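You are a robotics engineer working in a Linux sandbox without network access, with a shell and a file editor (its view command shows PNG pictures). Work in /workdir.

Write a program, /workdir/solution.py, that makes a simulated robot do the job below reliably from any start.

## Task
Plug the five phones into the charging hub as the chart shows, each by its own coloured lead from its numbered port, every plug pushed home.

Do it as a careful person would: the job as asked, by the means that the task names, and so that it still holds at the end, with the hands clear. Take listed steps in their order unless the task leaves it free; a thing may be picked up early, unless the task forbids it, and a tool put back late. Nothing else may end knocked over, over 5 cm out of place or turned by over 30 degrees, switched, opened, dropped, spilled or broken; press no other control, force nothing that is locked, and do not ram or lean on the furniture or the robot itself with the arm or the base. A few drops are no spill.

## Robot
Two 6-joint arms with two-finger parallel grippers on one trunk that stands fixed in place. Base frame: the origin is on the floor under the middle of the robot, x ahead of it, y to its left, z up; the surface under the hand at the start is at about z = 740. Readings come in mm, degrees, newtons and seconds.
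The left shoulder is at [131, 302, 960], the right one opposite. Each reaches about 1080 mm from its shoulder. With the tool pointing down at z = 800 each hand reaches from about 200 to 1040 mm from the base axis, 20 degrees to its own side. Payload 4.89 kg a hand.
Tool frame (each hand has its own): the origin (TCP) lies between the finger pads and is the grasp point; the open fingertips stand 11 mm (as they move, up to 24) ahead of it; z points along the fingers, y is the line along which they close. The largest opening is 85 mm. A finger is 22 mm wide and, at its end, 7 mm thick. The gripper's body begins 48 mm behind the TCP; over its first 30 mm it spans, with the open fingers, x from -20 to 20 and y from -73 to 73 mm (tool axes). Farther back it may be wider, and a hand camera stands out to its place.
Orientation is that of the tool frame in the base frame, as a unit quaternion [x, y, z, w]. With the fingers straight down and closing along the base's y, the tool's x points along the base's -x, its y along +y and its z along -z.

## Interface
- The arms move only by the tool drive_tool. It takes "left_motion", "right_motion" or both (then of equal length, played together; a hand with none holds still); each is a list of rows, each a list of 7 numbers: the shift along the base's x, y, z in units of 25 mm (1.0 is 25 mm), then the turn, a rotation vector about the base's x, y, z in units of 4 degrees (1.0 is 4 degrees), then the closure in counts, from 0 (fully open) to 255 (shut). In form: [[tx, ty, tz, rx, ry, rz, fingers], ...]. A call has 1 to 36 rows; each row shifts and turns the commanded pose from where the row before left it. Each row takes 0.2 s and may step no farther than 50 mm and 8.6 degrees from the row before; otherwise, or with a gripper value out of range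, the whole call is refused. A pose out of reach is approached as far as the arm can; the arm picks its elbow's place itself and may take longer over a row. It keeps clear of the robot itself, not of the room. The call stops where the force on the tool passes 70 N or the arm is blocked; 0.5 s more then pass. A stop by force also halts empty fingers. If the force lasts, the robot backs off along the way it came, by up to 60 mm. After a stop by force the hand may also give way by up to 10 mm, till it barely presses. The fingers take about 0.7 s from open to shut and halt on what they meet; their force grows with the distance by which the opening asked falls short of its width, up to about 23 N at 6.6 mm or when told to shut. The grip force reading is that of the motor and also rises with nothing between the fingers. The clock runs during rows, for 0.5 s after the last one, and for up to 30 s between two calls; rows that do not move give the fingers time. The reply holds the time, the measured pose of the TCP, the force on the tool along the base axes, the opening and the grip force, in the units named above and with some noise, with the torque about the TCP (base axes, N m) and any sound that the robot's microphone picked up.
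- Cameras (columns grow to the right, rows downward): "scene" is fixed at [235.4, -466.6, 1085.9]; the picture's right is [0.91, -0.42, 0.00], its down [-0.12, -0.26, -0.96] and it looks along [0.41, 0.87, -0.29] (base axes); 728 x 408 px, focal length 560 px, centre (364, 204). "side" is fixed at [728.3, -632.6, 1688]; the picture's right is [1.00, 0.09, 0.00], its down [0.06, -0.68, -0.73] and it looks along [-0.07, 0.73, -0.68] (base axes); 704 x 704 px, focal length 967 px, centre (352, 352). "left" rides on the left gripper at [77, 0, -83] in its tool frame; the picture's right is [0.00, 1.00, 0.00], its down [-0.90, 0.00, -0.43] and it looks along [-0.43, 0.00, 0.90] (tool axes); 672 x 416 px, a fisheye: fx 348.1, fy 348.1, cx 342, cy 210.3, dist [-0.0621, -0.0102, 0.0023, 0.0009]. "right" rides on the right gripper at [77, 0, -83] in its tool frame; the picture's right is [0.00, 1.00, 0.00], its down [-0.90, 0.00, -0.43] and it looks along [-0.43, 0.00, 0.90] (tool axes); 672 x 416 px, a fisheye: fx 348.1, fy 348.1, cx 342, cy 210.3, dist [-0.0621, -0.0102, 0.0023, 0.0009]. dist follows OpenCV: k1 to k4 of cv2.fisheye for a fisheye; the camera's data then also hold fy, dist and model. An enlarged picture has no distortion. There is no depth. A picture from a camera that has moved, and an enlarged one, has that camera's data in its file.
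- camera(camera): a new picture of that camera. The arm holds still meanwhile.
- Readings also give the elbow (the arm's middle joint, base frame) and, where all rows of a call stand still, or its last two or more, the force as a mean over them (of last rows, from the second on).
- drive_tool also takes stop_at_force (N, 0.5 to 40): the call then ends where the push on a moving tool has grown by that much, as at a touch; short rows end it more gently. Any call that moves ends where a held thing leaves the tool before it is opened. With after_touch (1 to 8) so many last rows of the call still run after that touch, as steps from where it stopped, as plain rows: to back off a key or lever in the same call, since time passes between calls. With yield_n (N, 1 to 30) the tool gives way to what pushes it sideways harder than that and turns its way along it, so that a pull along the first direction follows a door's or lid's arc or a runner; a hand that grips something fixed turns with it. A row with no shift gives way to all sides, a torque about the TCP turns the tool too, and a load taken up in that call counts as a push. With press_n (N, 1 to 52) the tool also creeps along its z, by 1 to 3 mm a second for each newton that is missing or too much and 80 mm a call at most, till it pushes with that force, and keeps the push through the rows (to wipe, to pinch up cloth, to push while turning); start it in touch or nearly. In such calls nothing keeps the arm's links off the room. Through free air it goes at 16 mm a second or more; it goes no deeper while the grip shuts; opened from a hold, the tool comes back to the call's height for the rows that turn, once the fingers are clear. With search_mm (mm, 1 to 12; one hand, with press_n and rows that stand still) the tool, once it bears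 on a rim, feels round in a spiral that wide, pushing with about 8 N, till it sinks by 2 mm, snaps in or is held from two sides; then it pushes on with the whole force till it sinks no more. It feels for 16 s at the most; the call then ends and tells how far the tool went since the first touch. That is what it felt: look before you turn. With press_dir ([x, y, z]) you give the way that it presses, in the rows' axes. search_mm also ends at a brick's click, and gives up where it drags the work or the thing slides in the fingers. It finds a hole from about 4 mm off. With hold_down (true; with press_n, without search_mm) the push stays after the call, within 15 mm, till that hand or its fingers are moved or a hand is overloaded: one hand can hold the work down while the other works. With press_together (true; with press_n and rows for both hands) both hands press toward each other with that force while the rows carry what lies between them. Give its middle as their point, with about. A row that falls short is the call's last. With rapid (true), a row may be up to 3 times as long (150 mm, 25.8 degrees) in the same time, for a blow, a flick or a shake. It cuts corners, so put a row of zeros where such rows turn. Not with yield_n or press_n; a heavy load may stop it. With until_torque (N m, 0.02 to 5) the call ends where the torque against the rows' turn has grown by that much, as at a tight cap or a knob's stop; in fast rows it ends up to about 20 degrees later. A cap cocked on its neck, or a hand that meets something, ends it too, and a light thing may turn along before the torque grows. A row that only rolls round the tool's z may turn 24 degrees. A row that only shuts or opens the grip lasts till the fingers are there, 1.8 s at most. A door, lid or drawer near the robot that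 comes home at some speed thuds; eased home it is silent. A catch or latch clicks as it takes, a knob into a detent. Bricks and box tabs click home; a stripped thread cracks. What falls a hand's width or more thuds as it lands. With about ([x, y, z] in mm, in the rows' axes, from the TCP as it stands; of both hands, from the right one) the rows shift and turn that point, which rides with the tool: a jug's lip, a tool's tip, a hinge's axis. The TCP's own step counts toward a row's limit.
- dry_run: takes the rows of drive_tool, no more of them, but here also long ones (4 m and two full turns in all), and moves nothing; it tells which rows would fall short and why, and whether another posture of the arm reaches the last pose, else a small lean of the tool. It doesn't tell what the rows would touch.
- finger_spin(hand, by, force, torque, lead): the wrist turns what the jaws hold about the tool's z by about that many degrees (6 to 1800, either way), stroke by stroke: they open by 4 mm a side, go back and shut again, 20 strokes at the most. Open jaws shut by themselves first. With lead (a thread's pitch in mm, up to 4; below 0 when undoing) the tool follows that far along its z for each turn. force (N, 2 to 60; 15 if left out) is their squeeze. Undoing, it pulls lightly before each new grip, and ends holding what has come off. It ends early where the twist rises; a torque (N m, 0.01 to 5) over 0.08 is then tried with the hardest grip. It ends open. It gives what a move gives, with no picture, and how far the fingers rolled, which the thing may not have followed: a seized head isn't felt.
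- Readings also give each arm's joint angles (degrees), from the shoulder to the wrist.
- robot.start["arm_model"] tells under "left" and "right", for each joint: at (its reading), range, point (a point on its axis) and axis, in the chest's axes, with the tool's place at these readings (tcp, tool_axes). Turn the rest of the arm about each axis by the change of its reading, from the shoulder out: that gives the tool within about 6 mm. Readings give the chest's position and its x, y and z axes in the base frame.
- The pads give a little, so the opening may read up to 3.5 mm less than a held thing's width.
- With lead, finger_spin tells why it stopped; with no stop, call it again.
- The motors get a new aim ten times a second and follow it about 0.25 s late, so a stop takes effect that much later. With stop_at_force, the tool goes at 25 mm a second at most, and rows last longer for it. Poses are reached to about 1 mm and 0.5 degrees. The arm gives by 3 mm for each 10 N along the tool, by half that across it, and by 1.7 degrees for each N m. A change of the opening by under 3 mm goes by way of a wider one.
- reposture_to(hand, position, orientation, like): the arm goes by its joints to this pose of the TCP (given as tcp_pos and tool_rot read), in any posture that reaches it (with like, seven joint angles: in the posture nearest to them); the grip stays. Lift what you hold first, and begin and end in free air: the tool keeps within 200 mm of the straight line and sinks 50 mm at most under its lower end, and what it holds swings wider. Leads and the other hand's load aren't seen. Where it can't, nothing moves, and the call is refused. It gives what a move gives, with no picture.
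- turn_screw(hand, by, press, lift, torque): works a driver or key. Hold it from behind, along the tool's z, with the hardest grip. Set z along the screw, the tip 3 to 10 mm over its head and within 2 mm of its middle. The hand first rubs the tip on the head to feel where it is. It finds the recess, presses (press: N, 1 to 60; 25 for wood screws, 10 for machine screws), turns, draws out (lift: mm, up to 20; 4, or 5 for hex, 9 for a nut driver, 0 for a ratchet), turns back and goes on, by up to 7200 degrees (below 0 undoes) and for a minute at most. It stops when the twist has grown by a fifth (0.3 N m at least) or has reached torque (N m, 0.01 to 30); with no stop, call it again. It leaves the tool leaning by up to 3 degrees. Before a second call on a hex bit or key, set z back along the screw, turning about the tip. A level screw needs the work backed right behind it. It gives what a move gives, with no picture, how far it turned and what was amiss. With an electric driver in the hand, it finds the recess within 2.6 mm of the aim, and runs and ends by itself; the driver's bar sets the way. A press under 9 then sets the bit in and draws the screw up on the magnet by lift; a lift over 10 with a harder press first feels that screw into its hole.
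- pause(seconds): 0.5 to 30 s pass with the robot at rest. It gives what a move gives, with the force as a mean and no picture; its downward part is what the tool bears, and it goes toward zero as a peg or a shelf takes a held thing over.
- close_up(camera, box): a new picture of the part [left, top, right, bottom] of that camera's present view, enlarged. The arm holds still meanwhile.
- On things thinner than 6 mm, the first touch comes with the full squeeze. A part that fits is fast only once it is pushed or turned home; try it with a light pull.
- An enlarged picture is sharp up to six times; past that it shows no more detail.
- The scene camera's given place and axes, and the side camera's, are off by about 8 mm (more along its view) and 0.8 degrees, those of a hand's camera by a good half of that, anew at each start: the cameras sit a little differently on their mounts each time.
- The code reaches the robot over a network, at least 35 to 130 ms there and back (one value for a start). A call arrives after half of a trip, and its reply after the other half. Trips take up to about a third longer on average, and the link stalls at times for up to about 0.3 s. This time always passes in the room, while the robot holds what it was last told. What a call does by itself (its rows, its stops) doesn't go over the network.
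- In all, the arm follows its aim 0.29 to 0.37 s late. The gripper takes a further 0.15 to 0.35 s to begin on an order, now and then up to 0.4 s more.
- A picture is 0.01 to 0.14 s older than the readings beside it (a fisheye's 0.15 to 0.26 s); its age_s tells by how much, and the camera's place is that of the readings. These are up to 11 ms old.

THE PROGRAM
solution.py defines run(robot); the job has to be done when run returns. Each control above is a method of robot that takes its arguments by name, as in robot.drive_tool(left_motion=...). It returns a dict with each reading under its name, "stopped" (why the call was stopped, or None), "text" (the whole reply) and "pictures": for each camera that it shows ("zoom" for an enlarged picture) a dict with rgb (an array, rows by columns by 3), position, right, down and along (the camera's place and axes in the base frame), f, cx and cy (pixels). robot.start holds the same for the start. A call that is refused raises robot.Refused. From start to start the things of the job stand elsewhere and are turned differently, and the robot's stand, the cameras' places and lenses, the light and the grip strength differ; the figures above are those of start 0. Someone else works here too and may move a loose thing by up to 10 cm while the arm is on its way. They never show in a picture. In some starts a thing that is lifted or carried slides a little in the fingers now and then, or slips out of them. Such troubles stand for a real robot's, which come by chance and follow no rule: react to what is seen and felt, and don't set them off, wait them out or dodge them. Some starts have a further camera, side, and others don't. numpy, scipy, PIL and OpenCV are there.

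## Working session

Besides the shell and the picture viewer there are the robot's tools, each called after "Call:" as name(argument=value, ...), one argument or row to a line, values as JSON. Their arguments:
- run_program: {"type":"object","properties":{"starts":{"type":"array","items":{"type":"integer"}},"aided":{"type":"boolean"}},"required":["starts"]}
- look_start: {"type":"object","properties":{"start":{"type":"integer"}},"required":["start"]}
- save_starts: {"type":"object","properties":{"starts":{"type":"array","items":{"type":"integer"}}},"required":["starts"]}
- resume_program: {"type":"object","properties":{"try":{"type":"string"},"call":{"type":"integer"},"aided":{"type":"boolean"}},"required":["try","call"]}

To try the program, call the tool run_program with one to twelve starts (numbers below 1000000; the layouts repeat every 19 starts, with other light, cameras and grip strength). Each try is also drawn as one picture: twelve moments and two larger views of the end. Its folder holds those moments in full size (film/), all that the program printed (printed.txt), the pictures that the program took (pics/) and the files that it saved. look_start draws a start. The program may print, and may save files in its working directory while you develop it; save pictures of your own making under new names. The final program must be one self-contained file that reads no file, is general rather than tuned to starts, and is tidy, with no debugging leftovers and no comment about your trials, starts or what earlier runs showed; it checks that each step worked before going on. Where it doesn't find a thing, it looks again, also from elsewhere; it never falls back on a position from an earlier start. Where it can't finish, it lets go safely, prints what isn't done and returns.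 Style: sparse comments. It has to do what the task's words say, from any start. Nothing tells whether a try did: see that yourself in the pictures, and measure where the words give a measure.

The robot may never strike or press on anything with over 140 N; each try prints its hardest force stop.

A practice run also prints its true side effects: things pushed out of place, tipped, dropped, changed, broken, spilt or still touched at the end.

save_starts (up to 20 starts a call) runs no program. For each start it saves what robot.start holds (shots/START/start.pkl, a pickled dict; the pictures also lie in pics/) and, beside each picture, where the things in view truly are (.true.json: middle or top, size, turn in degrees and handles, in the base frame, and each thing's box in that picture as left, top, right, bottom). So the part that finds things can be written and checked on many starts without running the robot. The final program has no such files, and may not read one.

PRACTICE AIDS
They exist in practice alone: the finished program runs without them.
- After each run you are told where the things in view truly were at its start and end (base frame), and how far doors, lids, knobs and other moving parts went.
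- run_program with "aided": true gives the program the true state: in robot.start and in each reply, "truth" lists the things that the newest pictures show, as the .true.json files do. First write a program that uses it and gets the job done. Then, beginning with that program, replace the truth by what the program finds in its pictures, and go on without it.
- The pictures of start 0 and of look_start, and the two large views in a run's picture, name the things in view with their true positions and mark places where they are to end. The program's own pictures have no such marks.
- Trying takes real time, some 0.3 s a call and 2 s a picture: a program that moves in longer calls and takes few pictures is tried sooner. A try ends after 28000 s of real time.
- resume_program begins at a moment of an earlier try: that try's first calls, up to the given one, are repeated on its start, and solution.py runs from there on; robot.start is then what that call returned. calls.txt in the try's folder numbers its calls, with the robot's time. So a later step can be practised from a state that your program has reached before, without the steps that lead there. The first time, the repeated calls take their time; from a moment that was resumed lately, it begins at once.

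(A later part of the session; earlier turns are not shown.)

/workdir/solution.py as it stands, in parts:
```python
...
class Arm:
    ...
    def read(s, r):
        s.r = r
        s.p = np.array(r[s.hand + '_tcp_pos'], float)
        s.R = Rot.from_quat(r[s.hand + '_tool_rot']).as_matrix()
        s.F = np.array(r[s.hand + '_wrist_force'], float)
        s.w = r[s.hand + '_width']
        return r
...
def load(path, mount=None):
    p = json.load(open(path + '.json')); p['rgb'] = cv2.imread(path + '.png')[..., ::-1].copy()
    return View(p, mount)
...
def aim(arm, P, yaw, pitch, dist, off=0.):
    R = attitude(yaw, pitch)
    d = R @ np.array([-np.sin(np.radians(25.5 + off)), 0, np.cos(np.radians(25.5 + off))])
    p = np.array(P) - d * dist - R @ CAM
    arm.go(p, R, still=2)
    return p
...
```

```bash
cd /workdir; mkdir -p src; cat > src/1_head.py <<'E'
"""Plug five phones into the charging hub as its chart shows.

Once the hub is found, all places are in its frame: the origin is on the table under the
middle port, x points into the hub, y to the left and z up (mm, degrees).
"""
import math
from collections import Counter
from dataclasses import dataclass
from functools import cached_property
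from itertools import product

import cv2
import numpy as np
from scipy.optimize import least_squares, linear_sum_assignment
from scipy.spatial import cKDTree
from scipy.spatial.transform import Rotation

X, Y, Z = np.eye(3)
POINTING_DOWN = np.diag([-1., 1., -1.])
ROUGH_TABLE = 740.
REACH = 900.
FINGER_LENGTH = 24.
FINGER_HALF = 11.

PORT_HEIGHT = 36.
PORT_PITCH = 40.
SLOT_PITCH = 80.
HUB_HEIGHT = 53.
PHONE_TOP = 42.
CARRY_HEIGHT = 58.

CABLE = 3.6
CABLE_LENGTH = 340.
BODY_HALF = 12.
BOOT_END = 23.
HUES = {'red': (-20, 10), 'orange': (10, 35), 'yellow': (35, 75), 'green': (100, 170), 'blue': (200, 240)}
LABEL = {colour: k + 1 for k, colour in enumerate(HUES)}


@dataclass(frozen=True)
class Kind:
    name: str
    width: float
    height: float
    shell: float
    socket: tuple


WIDE = Kind('wide', 16., 8., 9., (13.1, 5.5))
NARROW = Kind('narrow', 12.4, 7.6, 6.5, (9.3, 3.5))


class GiveUp(Exception):
    pass


def vec(*values):
    return np.array(values, float)


def norm(v):
    return np.linalg.norm(v, axis=-1)


def wrap(angle):
    return (angle + 180) % 360 - 180


def turned(angles):
    """Axes (ahead, left, up) for a heading, a nose-up pitch and a roll."""
    yaw, pitch, roll = angles
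    return Rotation.from_euler('ZYX', [yaw, -pitch, roll], degrees=True).as_matrix()


def angles_of(axes):
    return Rotation.from_matrix(axes).as_euler('ZYX', degrees=True) * [1, -1, 1]


def heading(yaw):
    return vec(math.cos(math.radians(yaw)), math.sin(math.radians(yaw)), 0)


def lattice(corner, column_step, row_step, columns, rows):
    return corner + np.arange(columns)[None, :, None] * column_step + np.arange(rows)[:, None, None] * row_step


def lookup(image, uv, method=cv2.INTER_LINEAR):
    uv = uv.astype(np.float32)
    return cv2.remap(image, uv[..., 0], uv[..., 1], method)


def box_image(width, height, step, columns, rows):
    x = np.abs(np.arange(columns) - (columns - 1) / 2)
    y = np.abs(np.arange(rows) - (rows - 1) / 2)
    return np.outer(np.clip(height / 2 / step - y + .5, 0, 1), np.clip(width / 2 / step - x + .5, 0, 1))


def hue_labels(rgb, saturation=.3):
    h, s, v = cv2.split(cv2.cvtColor(rgb / 255, cv2.COLOR_RGB2HSV))
    h = (h + 60) % 360 - 60
    labels = np.zeros(h.shape, np.uint8)
    for colour, (low, high) in HUES.items():
        labels[(h >= low) & (h < high) & (s > saturation) & (s * v > .05)] = LABEL[colour]
    return cv2.medianBlur(labels, 3)


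class View:
    """One picture with its camera, corrected by the hand's calibration."""

    def __init__(self, picture, hand):
        self.rgb = picture['rgb'].astype(np.float32) * hand.balance
        self.f, self.centre = picture['f'], vec(picture['cx'], picture['cy'])
        self.dist = picture.get('dist')
        axes = np.array([picture['right'], picture['down'], picture['along']], float).T
        self.given_axes = hand.frame.T @ Rotation.from_matrix(axes).as_matrix()
        self.given_place = (picture['position'] - hand.origin) @ hand.frame
        self.station = hand.station
        self.remount(hand.mount)

    def remount(self, mount):
        self.place = self.given_place + self.given_axes @ mount[:3]
        self.axes = self.given_axes @ Rotation.from_rotvec(mount[3:], degrees=True).as_matrix()

    def project(self, points):
        q = (points - self.place) @ self.axes
        if self.dist is None:
            return q[..., :2] / np.maximum(q[..., 2:], 1e-3) * self.f + self.centre
        return fisheye(q, self.dist) * self.f + self.centre

    def ray(self, uv):
        xy = (uv - self.centre) / self.f
        return np.concatenate([xy, np.ones_like(xy[..., :1])], -1) @ self.axes.T

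    def at_height(self, uv, z):
        ray = self.ray(uv)
        return self.place + ray * ((z - self.place[2]) / np.minimum(ray[..., 2:], -1e-3))

    def sees(self, points, margin=0):
        uv = self.project(points)
        return np.all((uv >= margin) & (uv <= vec(*self.rgb.shape[1::-1]) - 1 - margin), -1)

    def sample(self, points):
        return lookup(self.rgb, self.project(points))

    @cached_property
    def labels(self):
        """The lead colour at each pixel; 0 on the table, the hub and the racks."""
        labels = hue_labels(cv2.GaussianBlur(self.rgb, (0, 0), .7))
        v, u = np.nonzero(labels)
        for z in (0, PHONE_TOP):
            x, y, _ = self.at_height(np.stack([u, v], -1), z).T
            hidden = (x > 2 - 3 * (z > 0)) & (y > self.station[0]) & (y < self.station[1])
            labels[v[hidden], u[hidden]] = 0
        return labels


def fisheye(q, dist):
    r = np.hypot(q[..., 0], q[..., 1]) + 1e-9
    t = np.minimum(np.arctan2(r, q[..., 2]), 1.6)
    return q[..., :2] * (t * np.polyval([*dist[::-1], 1], t * t) / r)[..., None]


class Hand:
    """One arm with its camera. Axes and angles are those of turned(), fingers down at zero."""

    def __init__(self, robot, side):
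        self.robot, self.side = robot, side
        self.origin, self.frame = ROUGH_TABLE * Z, np.eye(3)
        self.mount, self.balance = np.zeros(6), np.ones(3, np.float32)
        self.station = (0, 0)
        self.closure = 0
        self.heard = ''
        self.take(robot.start)
        self.aim, self.angles = self.p.copy(), angles_of(self.axes)
        self.lens = robot.start['pictures'][side]
        view = View(self.lens, self)
        self.eye, self.eye_axes = (view.place - self.p) @ self.axes, self.axes.T @ view.axes
        self.foot = np.add(robot.start['arm_model'][side]['point'][0], robot.start['chest position'])

    def take(self, reply):
        self.reply = reply
        self.p = (reply[self.side + '_tcp_pos'] - self.origin) @ self.frame
        self.axes = self.frame.T @ Rotation.from_quat(reply[self.side + '_tool_rot']).as_matrix() @ POINTING_DOWN
        self.force = np.array(reply[self.side + '_wrist_force']) @ self.frame
        self.width = reply[self.side + '_width']
        self.heard += ' '.join(line for line in reply['text'].splitlines() if line.startswith('heard'))

    def shift_frame(self, origin, yaw):
        axes = turned((yaw, 0, 0))
        self.aim, self.angles = (self.aim - origin) @ axes, self.angles - [yaw, 0, 0]
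        self.origin, self.frame = self.origin + self.frame @ origin, self.frame @ axes
        self.take(self.reply)

    def reachable(self, p):
        out = (self.origin + self.frame @ p - self.foot) * [1, 1, 0]
        return p - out @ self.frame * max(0, 1 - REACH / norm(out))

    def drive(self, rows, **options):
        for k in range(0, len(rows), 36):
            self.take(self.robot.drive_tool(**{self.side + '_motion': rows[k:k + 36]}, **options))
            if self.reply['stopped']:
                return False
        return True

    def move(self, *poses, step=45., rest=0, **options):
        """Go through (place, angles) poses; None keeps the angles. False if the move was cut short."""
        rows = []
        for p, angles in poses:
            start = np.r_[self.aim, self.angles]
            goal = np.r_[p, self.angles if angles is None else angles]
            count = max(1, math.ceil(1.5 * max(norm((goal - start)[:3]) / step, norm((goal - start)[3:]) / 7.5)))
            for t in np.arange(1, count + 1) / count:
                pose = start + (goal - start) * t * t * (3 - 2 * t)
                turn = Rotation.from_matrix(turned(pose[3:]) @ turned(self.angles).T).as_rotvec(degrees=True)
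                rows.append([*(self.frame @ (pose[:3] - self.aim) / 25), *(self.frame @ turn / 4), self.closure])
                self.aim, self.angles = pose[:3], pose[3:]
        done = self.drive(rows + [[0] * 6 + [self.closure]] * rest, **options)
        if not done or norm(self.p - self.aim) > 9:
            self.aim, self.angles = self.p.copy(), angles_of(self.axes)
            return False
        return True

    def settle(self, goal, tolerance, tries=6):
        """Correct the aim till the measured place is within the tolerance of each axis."""
        for _ in range(tries):
            if np.all(np.abs(goal - self.p) <= tolerance):
                return
            self.move((self.aim + .6 * (goal - self.p), None))

    def open_to(self, width):
        self.closure = int(np.clip(round((85.2 - width) * 3), 0, 255))
        self.drive([[0] * 6 + [self.closure]])

    def travel(self, p, angles, level=95., rest=0):
        """Go to a pose with the fingertips above everything on the table."""
        p = self.reachable(p)
        level += FINGER_LENGTH
        poses = [(p, angles)]
        if norm((p - self.aim)[:2]) > 8 or norm(self.angles - angles) > 8:
            if p[2] < level:
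                poses.insert(0, (vec(*p[:2], level), angles))
            if self.aim[2] < level - 1:
                poses.insert(0, (vec(*self.aim[:2], level), None))
        return self.move(*poses, rest=rest)

    def place_eye(self, place, angles, level=60.):
        self.travel(place - turned(angles) @ self.eye, angles, level, rest=2)

    def face(self, target, angles, distance):
        self.place_eye(target - distance * turned(angles) @ self.eye_axes[:, 2], angles)

    def enlarge(self, box):
        reply = self.robot.close_up(camera=self.side, box=[int(round(b)) for b in box])
        return View(reply['pictures']['zoom'], self)

    def look_at(self, target, radius):
        """An enlarged picture of what lies within the radius of the target."""
        lens = self.lens
        q = ((target - self.p) @ self.axes - self.eye) @ self.eye_axes - self.mount[:3]
        rows, columns = lens['rgb'].shape[:2]
        half = np.clip(lens['f'] * math.atan(radius / norm(q)), 50, rows / 2)
        middle = fisheye(q, lens['dist']) * lens['f'] + [lens['cx'], lens['cy']]
        middle = np.clip(middle, half, [columns - half, rows - half])
        return self.enlarge([*(middle - half), *(middle + half)])

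    def look_wide(self):
        return View(self.robot.camera(camera=self.side)['pictures'][self.side], self)
E
cat > src/2_station.py <<'E'


def find_hub(view):
    """The hub's number tiles in a wide picture: match, place of the middle port, heading."""
    step, size = 2., 131
    template = np.zeros((size, size))
    for k in range(-2, 3):
        tile = box_image(28, 28, step, size, size) - .45 * box_image(12, 18, step, size, size)
        template += np.roll(tile, int(k * PORT_PITCH / step), 1)
    template = cv2.GaussianBlur(template[53:78, 11:120].astype(np.float32), (0, 0), 1)
    best = (0, None, 0)
    for yaw in range(-30, 31, 2):
        axes = turned((yaw, 0, 0))
        corner = vec(*view.place[:2], HUB_HEIGHT) + axes @ vec(0, -600, 0)
        points = lattice(corner, step * axes[:, 1], step * axes[:, 0], 600, 330)
        match = cv2.matchTemplate(view.sample(points).min(2), template, cv2.TM_CCOEFF_NORMED)
        row, column = np.unravel_index(match.argmax(), match.shape)
        if match[row, column] > best[0]:
            best = (match[row, column], (points[row + 12, column + 54] - 17 * axes[:, 0]) * [1, 1, 0], yaw)
    return best


def find_socket(view, guess, kind, reach, side=Y):
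    """The light rim of a socket near a guess in the front plane: its middle and how well it matches."""
    step = .1
    width, height = kind.socket
    size = int((width + 3) / step) | 1, int((height + 3) / step) | 1
    outer, inner, core = (box_image(width + d, height + d, step, *size) for d in (1.4, 0, -1.8))
    template = (outer - inner) / (outer - inner).sum() - (inner - core) / (inner - core).sum()
    n = int(reach / step)
    corner = guess - step * (side * (size[0] // 2 + n) + Z * (size[1] // 2 + n))
    points = lattice(corner, step * side, step * Z, size[0] + 2 * n, size[1] + 2 * n)
    image = np.log(view.sample(points).min(2) + 20)
    match = cv2.GaussianBlur(cv2.matchTemplate(image, template.astype(np.float32), cv2.TM_CCORR), (0, 0), 1)
    row, column = np.add(np.unravel_index(match[1:-1, 1:-1].argmax(), (2 * n - 1, 2 * n - 1)), 1)
    place = guess + step * (side * (column - n + peak(*match[row, column - 1:column + 2]))
                            + Z * (row - n + peak(*match[row - 1:row + 2, column])))
    patch = image[row:row + size[1], column:column + size[0]]
    y, x = np.abs(np.indices(patch.shape) - (vec(*patch.shape)[:, None, None] - 1) / 2) * step
    rim, hole = outer - inner > .5, inner - core > .5
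    ends, lower, left = x - width / 2 > y - height / 2, *(np.indices(patch.shape) < vec(*patch.shape)[:, None, None] / 2)
    contrast = min(np.median(patch[rim & part]) - np.median(patch[hole & part])
                   for part in (ends & left, ends & ~left, ~ends & lower, ~ends & ~lower))
    return place, contrast if view.sees(place, 15) else 0


def peak(before, top, after):
    return np.clip((after - before) / (2 * (2 * top - before - after) + 1e-9), -1, 1)


def hub_ports(pose):
    return pose[:3] + np.arange(2, -3, -1)[:, None] * PORT_PITCH * heading(pose[3] + 90)


def calibrate(hand):
    """Find the hub's ports from several sides; that also tells how the camera sits on the hand."""
    guess = vec(0, 0, PORT_HEIGHT, 0, *hand.mount)
    spread = vec(10, 10, 10, 3, 6, 6, 6, .6, .6, .6)
    state, seen = guess, []

    def errors(x):
        out = [(x - guess) / spread]
        for view, index, uv in seen:
            view.remount(x[4:])
            ports = hub_ports(x)[index]
            out.append(((view.project(ports) - uv) * norm(ports - view.place)[:, None] / view.f).ravel() / .2)
        return np.concatenate(out)

    looks = [(0, 35, 290), (0, 52, 235), (32, 40, 235), (20, 12, 235), (0, 0, 225), (-20, 12, 235), (-32, 40, 235)]
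    for yaw, pitch, distance in looks:
        hand.face(state[:3], (yaw, pitch, 0), distance)
        view = hand.look_at(state[:3], 108)
        found = [find_socket(view, port, WIDE, 9 if len(seen) > 1 else 16, heading(state[3] + 90))
                 for port in hub_ports(state)]
        index = [k for k, (_, contrast) in enumerate(found) if contrast > .12]
        if len(index) >= 3:
            seen.append((view, index, view.project(np.array([found[k][0] for k in index]))))
            fit = least_squares(errors, state, loss='soft_l1', f_scale=2)
            state, hand.mount = fit.x, fit.x[4:]
    if len(seen) < 5 or np.median(np.abs(fit.fun[10:])) > 2:
        return False
    hand.shift_frame(state[:3] - PORT_HEIGHT * Z, state[3])
    return True


def find_phones(hand):
    """The socket and the colour of each phone in the racks beside the hub."""
    phones = []
    for sign in (1, -1):
        middle = vec(0, sign * 3 * SLOT_PITCH, PORT_HEIGHT)
        hand.face(middle, (0, 25, 0), 270)
        view = hand.look_at(middle, 118)
        for slot in (2, 3, 4):
            place, contrast = find_socket(view, vec(0, sign * slot * SLOT_PITCH, PORT_HEIGHT), NARROW, 9)
            if contrast > .12:
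                place = view.at_height(view.project(place), PORT_HEIGHT)
                front = lattice(place + vec(0, -22, -2), Y, Z, 45, 5)[:, np.abs(np.arange(-22, 23)) > 8]
                phones.append((place, np.median(view.sample(front), (0, 1))))
    return phones


def read_chart(view):
    """The chart's table, from port 1 down: the lead's colour and the phone's colour patch."""
    up = vec(math.sin(math.radians(15)), 0, math.cos(math.radians(15)))
    image = view.sample(lattice(vec(180, 300, 70) + 330 * up, -Y, -up, 600, 400))
    labels = hue_labels(image)
    choices = []
    for colour in HUES:
        mask = cv2.morphologyEx(np.uint8(labels == LABEL[colour]), cv2.MORPH_OPEN, np.ones((7, 13)))
        _, _, stats, middles = cv2.connectedComponentsWithStats(mask)
        choices.append([m for (_, _, w, h, area), m in zip(stats[1:], middles[1:])
                        if 1.4 < w / h < 3.5 and 150 < area < 800])
    best = (2.5, None, None)
    for patches in map(np.array, product(*choices)):
        order = np.argsort(patches[:, 1])
        slope, first = np.polyfit(np.arange(5), patches[order], 1)
        error = norm(first + np.arange(5)[:, None] * slope - patches[order]).max()
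        if error < best[0] and 15 < slope[1] < 36 and abs(slope[0]) < 8:
            best = (error, order, patches[order])
    _, order, patches = best
    if order is None:
        return None
    pitch = (patches[-1, 1] - patches[0, 1]) / 4
    paper = np.percentile(image[int(patches[0, 1]):int(patches[-1, 1]), int(patches[0, 0]):][:, :int(6 * pitch)], 70, (0, 1))
    spots = patches + [6.05 * pitch, 0]
    colours = [np.median(cv2.getRectSubPix(image, (7, 7), tuple(spot)), (0, 1)) for spot in spots]
    return [(list(HUES)[k], colour / paper * paper.mean()) for k, colour in zip(order, colours)]


def match_colours(wanted, seen):
    """For each wanted colour the index of the one seen that is most like it."""
    def features(colours):
        logs = np.log(np.array(colours) + 8)
        brightness = logs.mean(1, keepdims=True)
        tint = logs - brightness
        return np.hstack([tint - tint.mean(0), .7 * (brightness - brightness.mean())])
    cost = norm(features(wanted)[:, None] - features(seen)[None]) ** 2
    return linear_sum_assignment(cost)[1]
E
cat > dev_tail.py <<'E'


# ---- development only ----
import pickle as _pk, time as _time, traceback as _tb
np.set_printoptions(suppress=True, precision=2, linewidth=170)
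class _Log:
    def __init__(s, robot):
        s._r, s.start, s.Refused, s.n = robot, robot.start, robot.Refused, 0
        s._f = open('log.pkl', 'wb'); s._put('start', {}, robot.start)
    def _put(s, name, kw, r):
        q = dict(r); q['pictures'] = {c: dict(p, rgb=cv2.imencode('.png', p['rgb'])[1].tobytes()) for c, p in r.get('pictures', {}).items()}
        _pk.dump((name, kw, q), s._f); s._f.flush()
    def __getattr__(s, name):
        def call(**kw):
            r = getattr(s._r, name)(**kw); s.n += 1; s._put(name, kw, r); return r
        return call
_run = run
def run(robot):
    t = _time.time(); log = _Log(robot)
    try: _run(log)
    except Exception: _tb.print_exc(); print(_tb.format_exc())
    print('wall', round(_time.time() - t), 'cpu', round(_time.process_time()), 'calls', log.n)
E
cat > t_station.py <<'E'

def run(robot):
    hand, spare = Hand(robot, 'left'), Hand(robot, 'right')
    spare.travel(vec(380, -360, 350), (0, 0, 0))
    hand.travel(vec(500, 330, 290), (0, 40, 0), rest=2)
    view = hand.look_wide()
    score, place, yaw = find_hub(view)
    print('hub', score, place, yaw)
    hand.shift_frame(place, yaw)
    print(calibrate(hand), hand.origin, angles_of(hand.frame), hand.mount)
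    phones = find_phones(hand)
    for p in phones: print(p)
    hand.face(vec(200, 0, 130), (0, 45, 0), 400)
    chart = read_chart(hand.look_at(vec(200, 0, 130), 200))
    print(chart)
    if chart and len(phones) == 5: print(match_colours([c for _, c in chart], [c for _, c in phones]))
    for y in (230, -20, -270):
        hand.place_eye(vec(-200, y, 420), (0, -8, 0))
        hand.enlarge([192, 0, 492, 300])
E
cat src/1_head.py src/2_station.py t_station.py dev_tail.py > solution.py
python3 - <<'E'
import json,pickle,glob,cv2,numpy as np
exec(open('solution.py').read())
class R: start=pickle.load(open('shots/0/start.pkl','rb'))
h=Hand(R,'left'); print(h.eye,h.eye_axes)
def pic(f):
    p=json.load(open(f[:-4]+'.json')); p['rgb']=cv2.imread(f)[...,::-1].copy(); p['position']=np.array(p['position']); return p
for s in (0,3,6,7,15,18):
    fs=[f for f in sorted(glob.glob(f'runs/003_start{s}/pics/*left.png')) if '000_' not in f]
    print(s,[find_hub(View(pic(f),h)) for f in fs[:2]])
E
```

```text
[-76.8  -0.4  82.8] [[-0.    0.9   0.43]
 [ 1.   -0.    0.  ]
 [ 0.    0.43 -0.9 ]]
0 [(np.float32(0.8975549), array([722.5, 342. ,   0. ]), 0), (np.float32(0.91063476), array([730.1, 343.9,   0. ]), 0)]
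3 [(np.float32(0.85390216), array([732.51, 298.26,   0.  ]), -2), (np.float32(0.8503662), array([732.37, 302.27,   0.  ]), -2)]
6 [(np.float32(0.9037412), array([732. , 341.5,   0. ]), 0), (np.float32(0.88547784), array([743.3, 343. ,   0. ]), 0)]
7 [(np.float32(0.9126963), array([815.2, 385.9,   0. ]), 0), (np.float32(0.91322386), array([827.8 , 391.73,   0.  ]), -2)]
15 [(np.float32(0.86592656), array([726.4, 345.1,   0. ]), 0), (np.float32(0.8911683), array([723.9, 348.4,   0. ]), 0)]
18 [(np.float32(0.93850094), array([839.8, 339.4,   0. ]), 0), (np.float32(0.8473008), array([480.1 , 517.46,   0.  ]), 20)]
```

```bash
cd /workdir; python3 - <<'E'
s=open('src/2_station.py').read()
s=s.replace("""        match = cv2.matchTemplate(view.sample(points).min(2), template, cv2.TM_CCOEFF_NORMED)
""","""        image = view.sample(points).min(2)
        contrast = cv2.matchTemplate(image, template, cv2.TM_CCOEFF) / (template.var() * template.size)
        match = cv2.matchTemplate(image, template, cv2.TM_CCOEFF_NORMED) * np.clip(contrast / 70, 0, 1)
""")
open('src/2_station.py','w').write(s)
E
cat src/1_head.py src/2_station.py t_station.py dev_tail.py > solution.py
```

```text
(no output)
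```

Call:
run_program(
  starts=[3,7,11,18],
)

```text
start 3: the program ran to its end; ended at 46 s after 29 calls; force stops 0; side effects: none; picture: runs/006_start3/film.png
truly, at the start (base frame, mm): red charging lead middle [470.0, 434.0, 743.0]; wide red plug middle [573.0, 464.0, 745.0], turned -53.0 degrees; narrow red plug middle [527.0, 524.0, 744.0], turned -53.0 degrees; green charging lead middle [593.0, 451.0, 742.0]; wide green plug middle [700.0, 448.0, 744.0], turned -113.0 degrees; narrow green plug middle [670.0, 378.0, 744.0], turned -113.0 degrees; blue charging lead middle [562.0, 280.0, 742.0]; wide blue plug middle [645.0, 213.0, 744.0], turned -108.0 degrees; narrow blue plug middle [668.0, 286.0, 744.0], turned -108.0 degrees; yellow charging lead middle [489.0, 79.0, 742.0]; wide yellow plug middle [558.0, 161.0, 744.0], turned -61.0 degrees; narrow yellow plug middle [594.0, 94.0, 744.0], turned -61.0 degrees; orange charging lead middle [608.0, 82.0, 742.0]; wide orange plug middle [709.0, 123.0, 744.0], turned -130.0 degrees; narrow orange plug middle [660.0, 65.0, 744.0], turned -130.0 degrees; spray pump middle [520.0, -130.0, 784.0], turned -90.0 degrees
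truly, at the end (base frame, mm): red charging lead middle [470.0, 434.0, 743.0]; wide red plug middle [573.0, 464.0, 745.0], turned -53.0 degrees; narrow red plug middle [527.0, 524.0, 744.0], turned -53.0 degrees; green charging lead middle [593.0, 451.0, 742.0]; wide green plug middle [700.0, 448.0, 744.0], turned -113.0 degrees; narrow green plug middle [670.0, 378.0, 744.0], turned -113.0 degrees; blue charging lead middle [562.0, 280.0, 742.0]; wide blue plug middle [645.0, 213.0, 744.0], turned -108.0 degrees; narrow blue plug middle [668.0, 286.0, 744.0], turned -108.0 degrees; yellow charging lead middle [489.0, 79.0, 742.0]; wide yellow plug middle [558.0, 161.0, 744.0], turned -61.0 degrees; narrow yellow plug middle [594.0, 94.0, 744.0], turned -61.0 degrees; orange charging lead middle [608.0, 82.0, 742.0]; wide orange plug middle [709.0, 123.0, 744.0], turned -130.0 degrees; narrow orange plug middle [660.0, 65.0, 744.0], turned -130.0 degrees; spray pump middle [520.0, -130.0, 784.0], turned -90.0 degrees
hub 0.8649642 [730.43 301.37   0.  ] -2
True [724.86 295.48 740.48] [-0.05 -0.    0.  ] [-2.89  1.05 -0.44  0.05 -0.36 -0.64]
(array([ -0.43, 159.96,  36.  ]), array([ 77.03,  57.6 , 114.81], dtype=float32))
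(array([ -0.35, 239.9 ,  36.  ]), array([162.63, 165.66, 156.12], dtype=float32))
(array([   0.59, -159.94,   36.  ]), array([171.68, 141.79,  75.1 ], dtype=float32))
(array([   0.64, -239.98,   36.  ]), array([93.98, 66.59, 49.17], dtype=float32))
(array([   0.72, -320.15,   36.  ]), array([118.22, 127.33, 132.95], dtype=float32))
[('green', array([204.33, 176.67, 108.6 ], dtype=float32)), ('red', array([225.13, 229.19, 236.84], dtype=float32)), ('yellow', array([113.58,  81.71,  66.32], dtype=float32)), ('blue', array([112.24,  82.63, 171.11], dtype=float32)), ('orange', array([125.25, 133.14, 143.96], dtype=float32))]
[2 1 3 0 4]
wall 37 cpu 3 calls 29

start 7: the program ran to its end; ended at 46 s after 29 calls; force stops 0; side effects: none; picture: runs/006_start7/film.png
truly, at the start (base frame, mm): red charging lead middle [672.0, 654.0, 742.0]; wide red plug middle [774.0, 620.0, 744.0], turned -88.0 degrees; narrow red plug middle [770.0, 696.0, 744.0], turned -88.0 degrees; green charging lead middle [608.0, 425.0, 744.0]; wide green plug middle [679.0, 506.0, 744.0], turned -61.0 degrees; narrow green plug middle [712.0, 439.0, 744.0], turned -63.0 degrees; blue charging lead middle [617.0, 338.0, 744.0]; wide blue plug middle [721.0, 308.0, 744.0], turned -84.0 degrees; narrow blue plug middle [710.0, 382.0, 744.0], turned -83.0 degrees; yellow charging lead middle [711.0, 172.0, 742.0]; wide yellow plug middle [810.0, 214.0, 744.0], turned -88.0 degrees; narrow yellow plug middle [811.0, 138.0, 744.0], turned -88.0 degrees; orange charging lead middle [639.0, 36.0, 742.0]; wide orange plug middle [711.0, 109.0, 744.0], turned -58.0 degrees; narrow orange plug middle [750.0, 44.0, 744.0], turned -58.0 degrees; spray pump middle [620.0, -30.0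, 784.0], turned -90.0 degrees
truly, at the end (base frame, mm): red charging lead middle [672.0, 654.0, 742.0]; wide red plug middle [774.0, 620.0, 744.0], turned -88.0 degrees; narrow red plug middle [770.0, 696.0, 744.0], turned -88.0 degrees; green charging lead middle [608.0, 425.0, 744.0]; wide green plug middle [679.0, 506.0, 744.0], turned -61.0 degrees; narrow green plug middle [712.0, 439.0, 744.0], turned -63.0 degrees; blue charging lead middle [617.0, 338.0, 744.0]; wide blue plug middle [721.0, 308.0, 744.0], turned -84.0 degrees; narrow blue plug middle [710.0, 382.0, 744.0], turned -83.0 degrees; yellow charging lead middle [711.0, 172.0, 742.0]; wide yellow plug middle [810.0, 214.0, 744.0], turned -88.0 degrees; narrow yellow plug middle [811.0, 138.0, 744.0], turned -88.0 degrees; orange charging lead middle [639.0, 36.0, 742.0]; wide orange plug middle [711.0, 109.0, 744.0], turned -58.0 degrees; narrow orange plug middle [750.0, 44.0, 744.0], turned -58.0 degrees; spray pump middle [620.0, -30.0, 784.0], turned -90.0 degrees
hub 0.9165231 [819.7 389.5   0. ] 0
True [825.01 394.79 739.9 ] [-0.04 -0.    0.  ] [-0.57  1.07 -9.   -0.65  0.35 -0.41]
(array([ -0.3 , 159.91,  36.  ]), array([ 67.34,  47.49, 103.75], dtype=float32))
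(array([ -0.23, 239.86,  36.  ]), array([140.52, 138.26, 136.48], dtype=float32))
(array([   0.22, -159.93,   36.  ]), array([105.91,  86.32,  47.  ], dtype=float32))
(array([   0.24, -239.92,   36.  ]), array([56.62, 37.93, 27.49], dtype=float32))
(array([   0.24, -319.98,   36.  ]), array([76.01, 78.99, 86.97], dtype=float32))
[('green', array([161.43, 139.95,  83.59], dtype=float32)), ('red', array([181.4 , 185.49, 191.41], dtype=float32)), ('yellow', array([86.76, 61.98, 50.91], dtype=float32)), ('blue', array([ 85.64,  63.34, 135.8 ], dtype=float32)), ('orange', array([ 96.01, 101.61, 111.51], dtype=float32))]
[2 1 3 0 4]
wall 36 cpu 3 calls 29

start 11: the program ran to its end; ended at 45 s after 29 calls; force stops 0; side effects: none; picture: runs/006_start11/film.png
truly, at the start (base frame, mm): red charging lead middle [504.0, 484.0, 743.0]; wide red plug middle [598.0, 433.0, 744.0], turned -98.0 degrees; narrow red plug middle [608.0, 508.0, 744.0], turned -98.0 degrees; green charging lead middle [585.0, 495.0, 742.0]; wide green plug middle [691.0, 504.0, 744.0], turned -106.0 degrees; narrow green plug middle [669.0, 431.0, 744.0], turned -106.0 degrees; blue charging lead middle [561.0, 261.0, 743.0]; wide blue plug middle [667.0, 301.0, 745.0], turned -56.0 degrees; narrow blue plug middle [609.0, 347.0, 744.0], turned -52.0 degrees; yellow charging lead middle [564.0, 240.0, 744.0]; wide yellow plug middle [684.0, 239.0, 744.0], turned -111.0 degrees; narrow yellow plug middle [623.0, 162.0, 744.0], turned -109.0 degrees; orange charging lead middle [561.0, 64.0, 742.0]; wide orange plug middle [666.0, 42.0, 744.0], turned -123.0 degrees; narrow orange plug middle [624.0, -21.0, 744.0], turned -123.0 degrees; spray pump middle [520.0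, -80.0, 784.0], turned -90.0 degrees
truly, at the end (base frame, mm): red charging lead middle [504.0, 484.0, 743.0]; wide red plug middle [598.0, 433.0, 744.0], turned -98.0 degrees; narrow red plug middle [608.0, 508.0, 744.0], turned -98.0 degrees; green charging lead middle [585.0, 495.0, 742.0]; wide green plug middle [691.0, 504.0, 744.0], turned -106.0 degrees; narrow green plug middle [669.0, 431.0, 744.0], turned -106.0 degrees; blue charging lead middle [561.0, 261.0, 743.0]; wide blue plug middle [667.0, 301.0, 745.0], turned -56.0 degrees; narrow blue plug middle [609.0, 347.0, 744.0], turned -52.0 degrees; yellow charging lead middle [564.0, 240.0, 744.0]; wide yellow plug middle [684.0, 239.0, 744.0], turned -111.0 degrees; narrow yellow plug middle [623.0, 162.0, 744.0], turned -109.0 degrees; orange charging lead middle [561.0, 64.0, 742.0]; wide orange plug middle [666.0, 42.0, 744.0], turned -123.0 degrees; narrow orange plug middle [624.0, -21.0, 744.0], turned -123.0 degrees; spray pump middle [520.0, -80.0, 784.0], turned -90.0 degrees
hub 0.8248546 [738.4 347.7   0. ] 0
True [725.16 345.38 739.83] [ 0.09 -0.    0.  ] [-3.9  -2.69 -0.07  0.34  0.11  0.11]
(array([ -0.27, 160.14,  36.  ]), array([ 76.9 ,  54.17, 108.71], dtype=float32))
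(array([ -0.18, 239.96,  36.  ]), array([173.91, 168.73, 159.04], dtype=float32))
(array([  -0.59, -160.32,   36.  ]), array([138.92, 110.89,  58.16], dtype=float32))
(array([  -0.58, -240.22,   36.  ]), array([75.84, 50.23, 36.5 ], dtype=float32))
(array([  -0.57, -320.21,   36.  ]), array([ 95.51,  96.17, 100.12], dtype=float32))
[('green', array([217.73, 188.16, 116.33], dtype=float32)), ('red', array([240.27, 244.77, 251.86], dtype=float32)), ('yellow', array([120.75,  86.95,  71.94], dtype=float32)), ('blue', array([120.81,  89.91, 183.57], dtype=float32)), ('orange', array([136.62, 145.05, 156.86], dtype=float32))]
[2 1 3 0 4]
wall 36 cpu 3 calls 29

start 18: the program ran to its end; ended at 46 s after 29 calls; force stops 0; side effects: none; picture: runs/006_start18/film.png
truly, at the start (base frame, mm): red charging lead middle [685.0, 526.0, 742.0]; wide red plug middle [792.0, 520.0, 744.0], turned -72.0 degrees; narrow red plug middle [768.0, 592.0, 744.0], turned -72.0 degrees; green charging lead middle [608.0, 380.0, 742.0]; wide green plug middle [715.0, 382.0, 744.0], turned -110.0 degrees; narrow green plug middle [688.0, 311.0, 744.0], turned -110.0 degrees; blue charging lead middle [686.0, 349.0, 744.0]; wide blue plug middle [781.0, 302.0, 744.0], turned -93.0 degrees; narrow blue plug middle [784.0, 378.0, 744.0], turned -93.0 degrees; yellow charging lead middle [684.0, 156.0, 742.0]; wide yellow plug middle [773.0, 216.0, 744.0], turned -77.0 degrees; narrow yellow plug middle [789.0, 142.0, 744.0], turned -77.0 degrees; orange charging lead middle [656.0, -17.0, 742.0]; wide orange plug middle [747.0, 36.0, 744.0], turned -78.0 degrees; narrow orange plug middle [762.0, -38.0, 744.0], turned -78.0 degrees; spray pump middle [620.0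, -80.0, 784.0], turned -90.0 degrees
truly, at the end (base frame, mm): red charging lead middle [685.0, 526.0, 742.0]; wide red plug middle [792.0, 520.0, 744.0], turned -72.0 degrees; narrow red plug middle [768.0, 592.0, 744.0], turned -72.0 degrees; green charging lead middle [608.0, 380.0, 742.0]; wide green plug middle [715.0, 382.0, 744.0], turned -110.0 degrees; narrow green plug middle [688.0, 311.0, 744.0], turned -110.0 degrees; blue charging lead middle [686.0, 349.0, 744.0]; wide blue plug middle [781.0, 302.0, 744.0], turned -93.0 degrees; narrow blue plug middle [784.0, 378.0, 744.0], turned -93.0 degrees; yellow charging lead middle [684.0, 156.0, 742.0]; wide yellow plug middle [773.0, 216.0, 744.0], turned -77.0 degrees; narrow yellow plug middle [789.0, 142.0, 744.0], turned -77.0 degrees; orange charging lead middle [656.0, -17.0, 742.0]; wide orange plug middle [747.0, 36.0, 744.0], turned -78.0 degrees; narrow orange plug middle [762.0, -38.0, 744.0], turned -78.0 degrees; spray pump middle [620.0, -80.0, 784.0], turned -90.0 degrees
hub 0.8711145 [844.7 342.3   0. ] 0
True [824.87 345.37 740.35] [-0.06 -0.    0.  ] [ 6.17 -2.23 -7.12  0.42 -0.37  0.02]
(array([ -0.24, 159.81,  36.  ]), array([ 77.98,  53.2 , 108.93], dtype=float32))
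(array([ -0.2 , 239.87,  36.  ]), array([157.86, 151.51, 140.79], dtype=float32))
(array([   0.35, -159.96,   36.  ]), array([120.33,  96.04,  49.36], dtype=float32))
(array([   0.35, -239.95,   36.  ]), array([67.21, 44.56, 31.2 ], dtype=float32))
(array([   0.36, -320.  ,   36.  ]), array([90.11, 91.66, 95.31], dtype=float32))
[('green', array([190.07, 165.15,  98.96], dtype=float32)), ('red', array([213.27, 217.53, 223.66], dtype=float32)), ('yellow', array([103.55,  74.63,  61.14], dtype=float32)), ('blue', array([102.48,  76.38, 161.09], dtype=float32)), ('orange', array([115.09, 123.41, 134.03], dtype=float32))]
[2 1 3 0 4]
wall 37 cpu 3 calls 29
```

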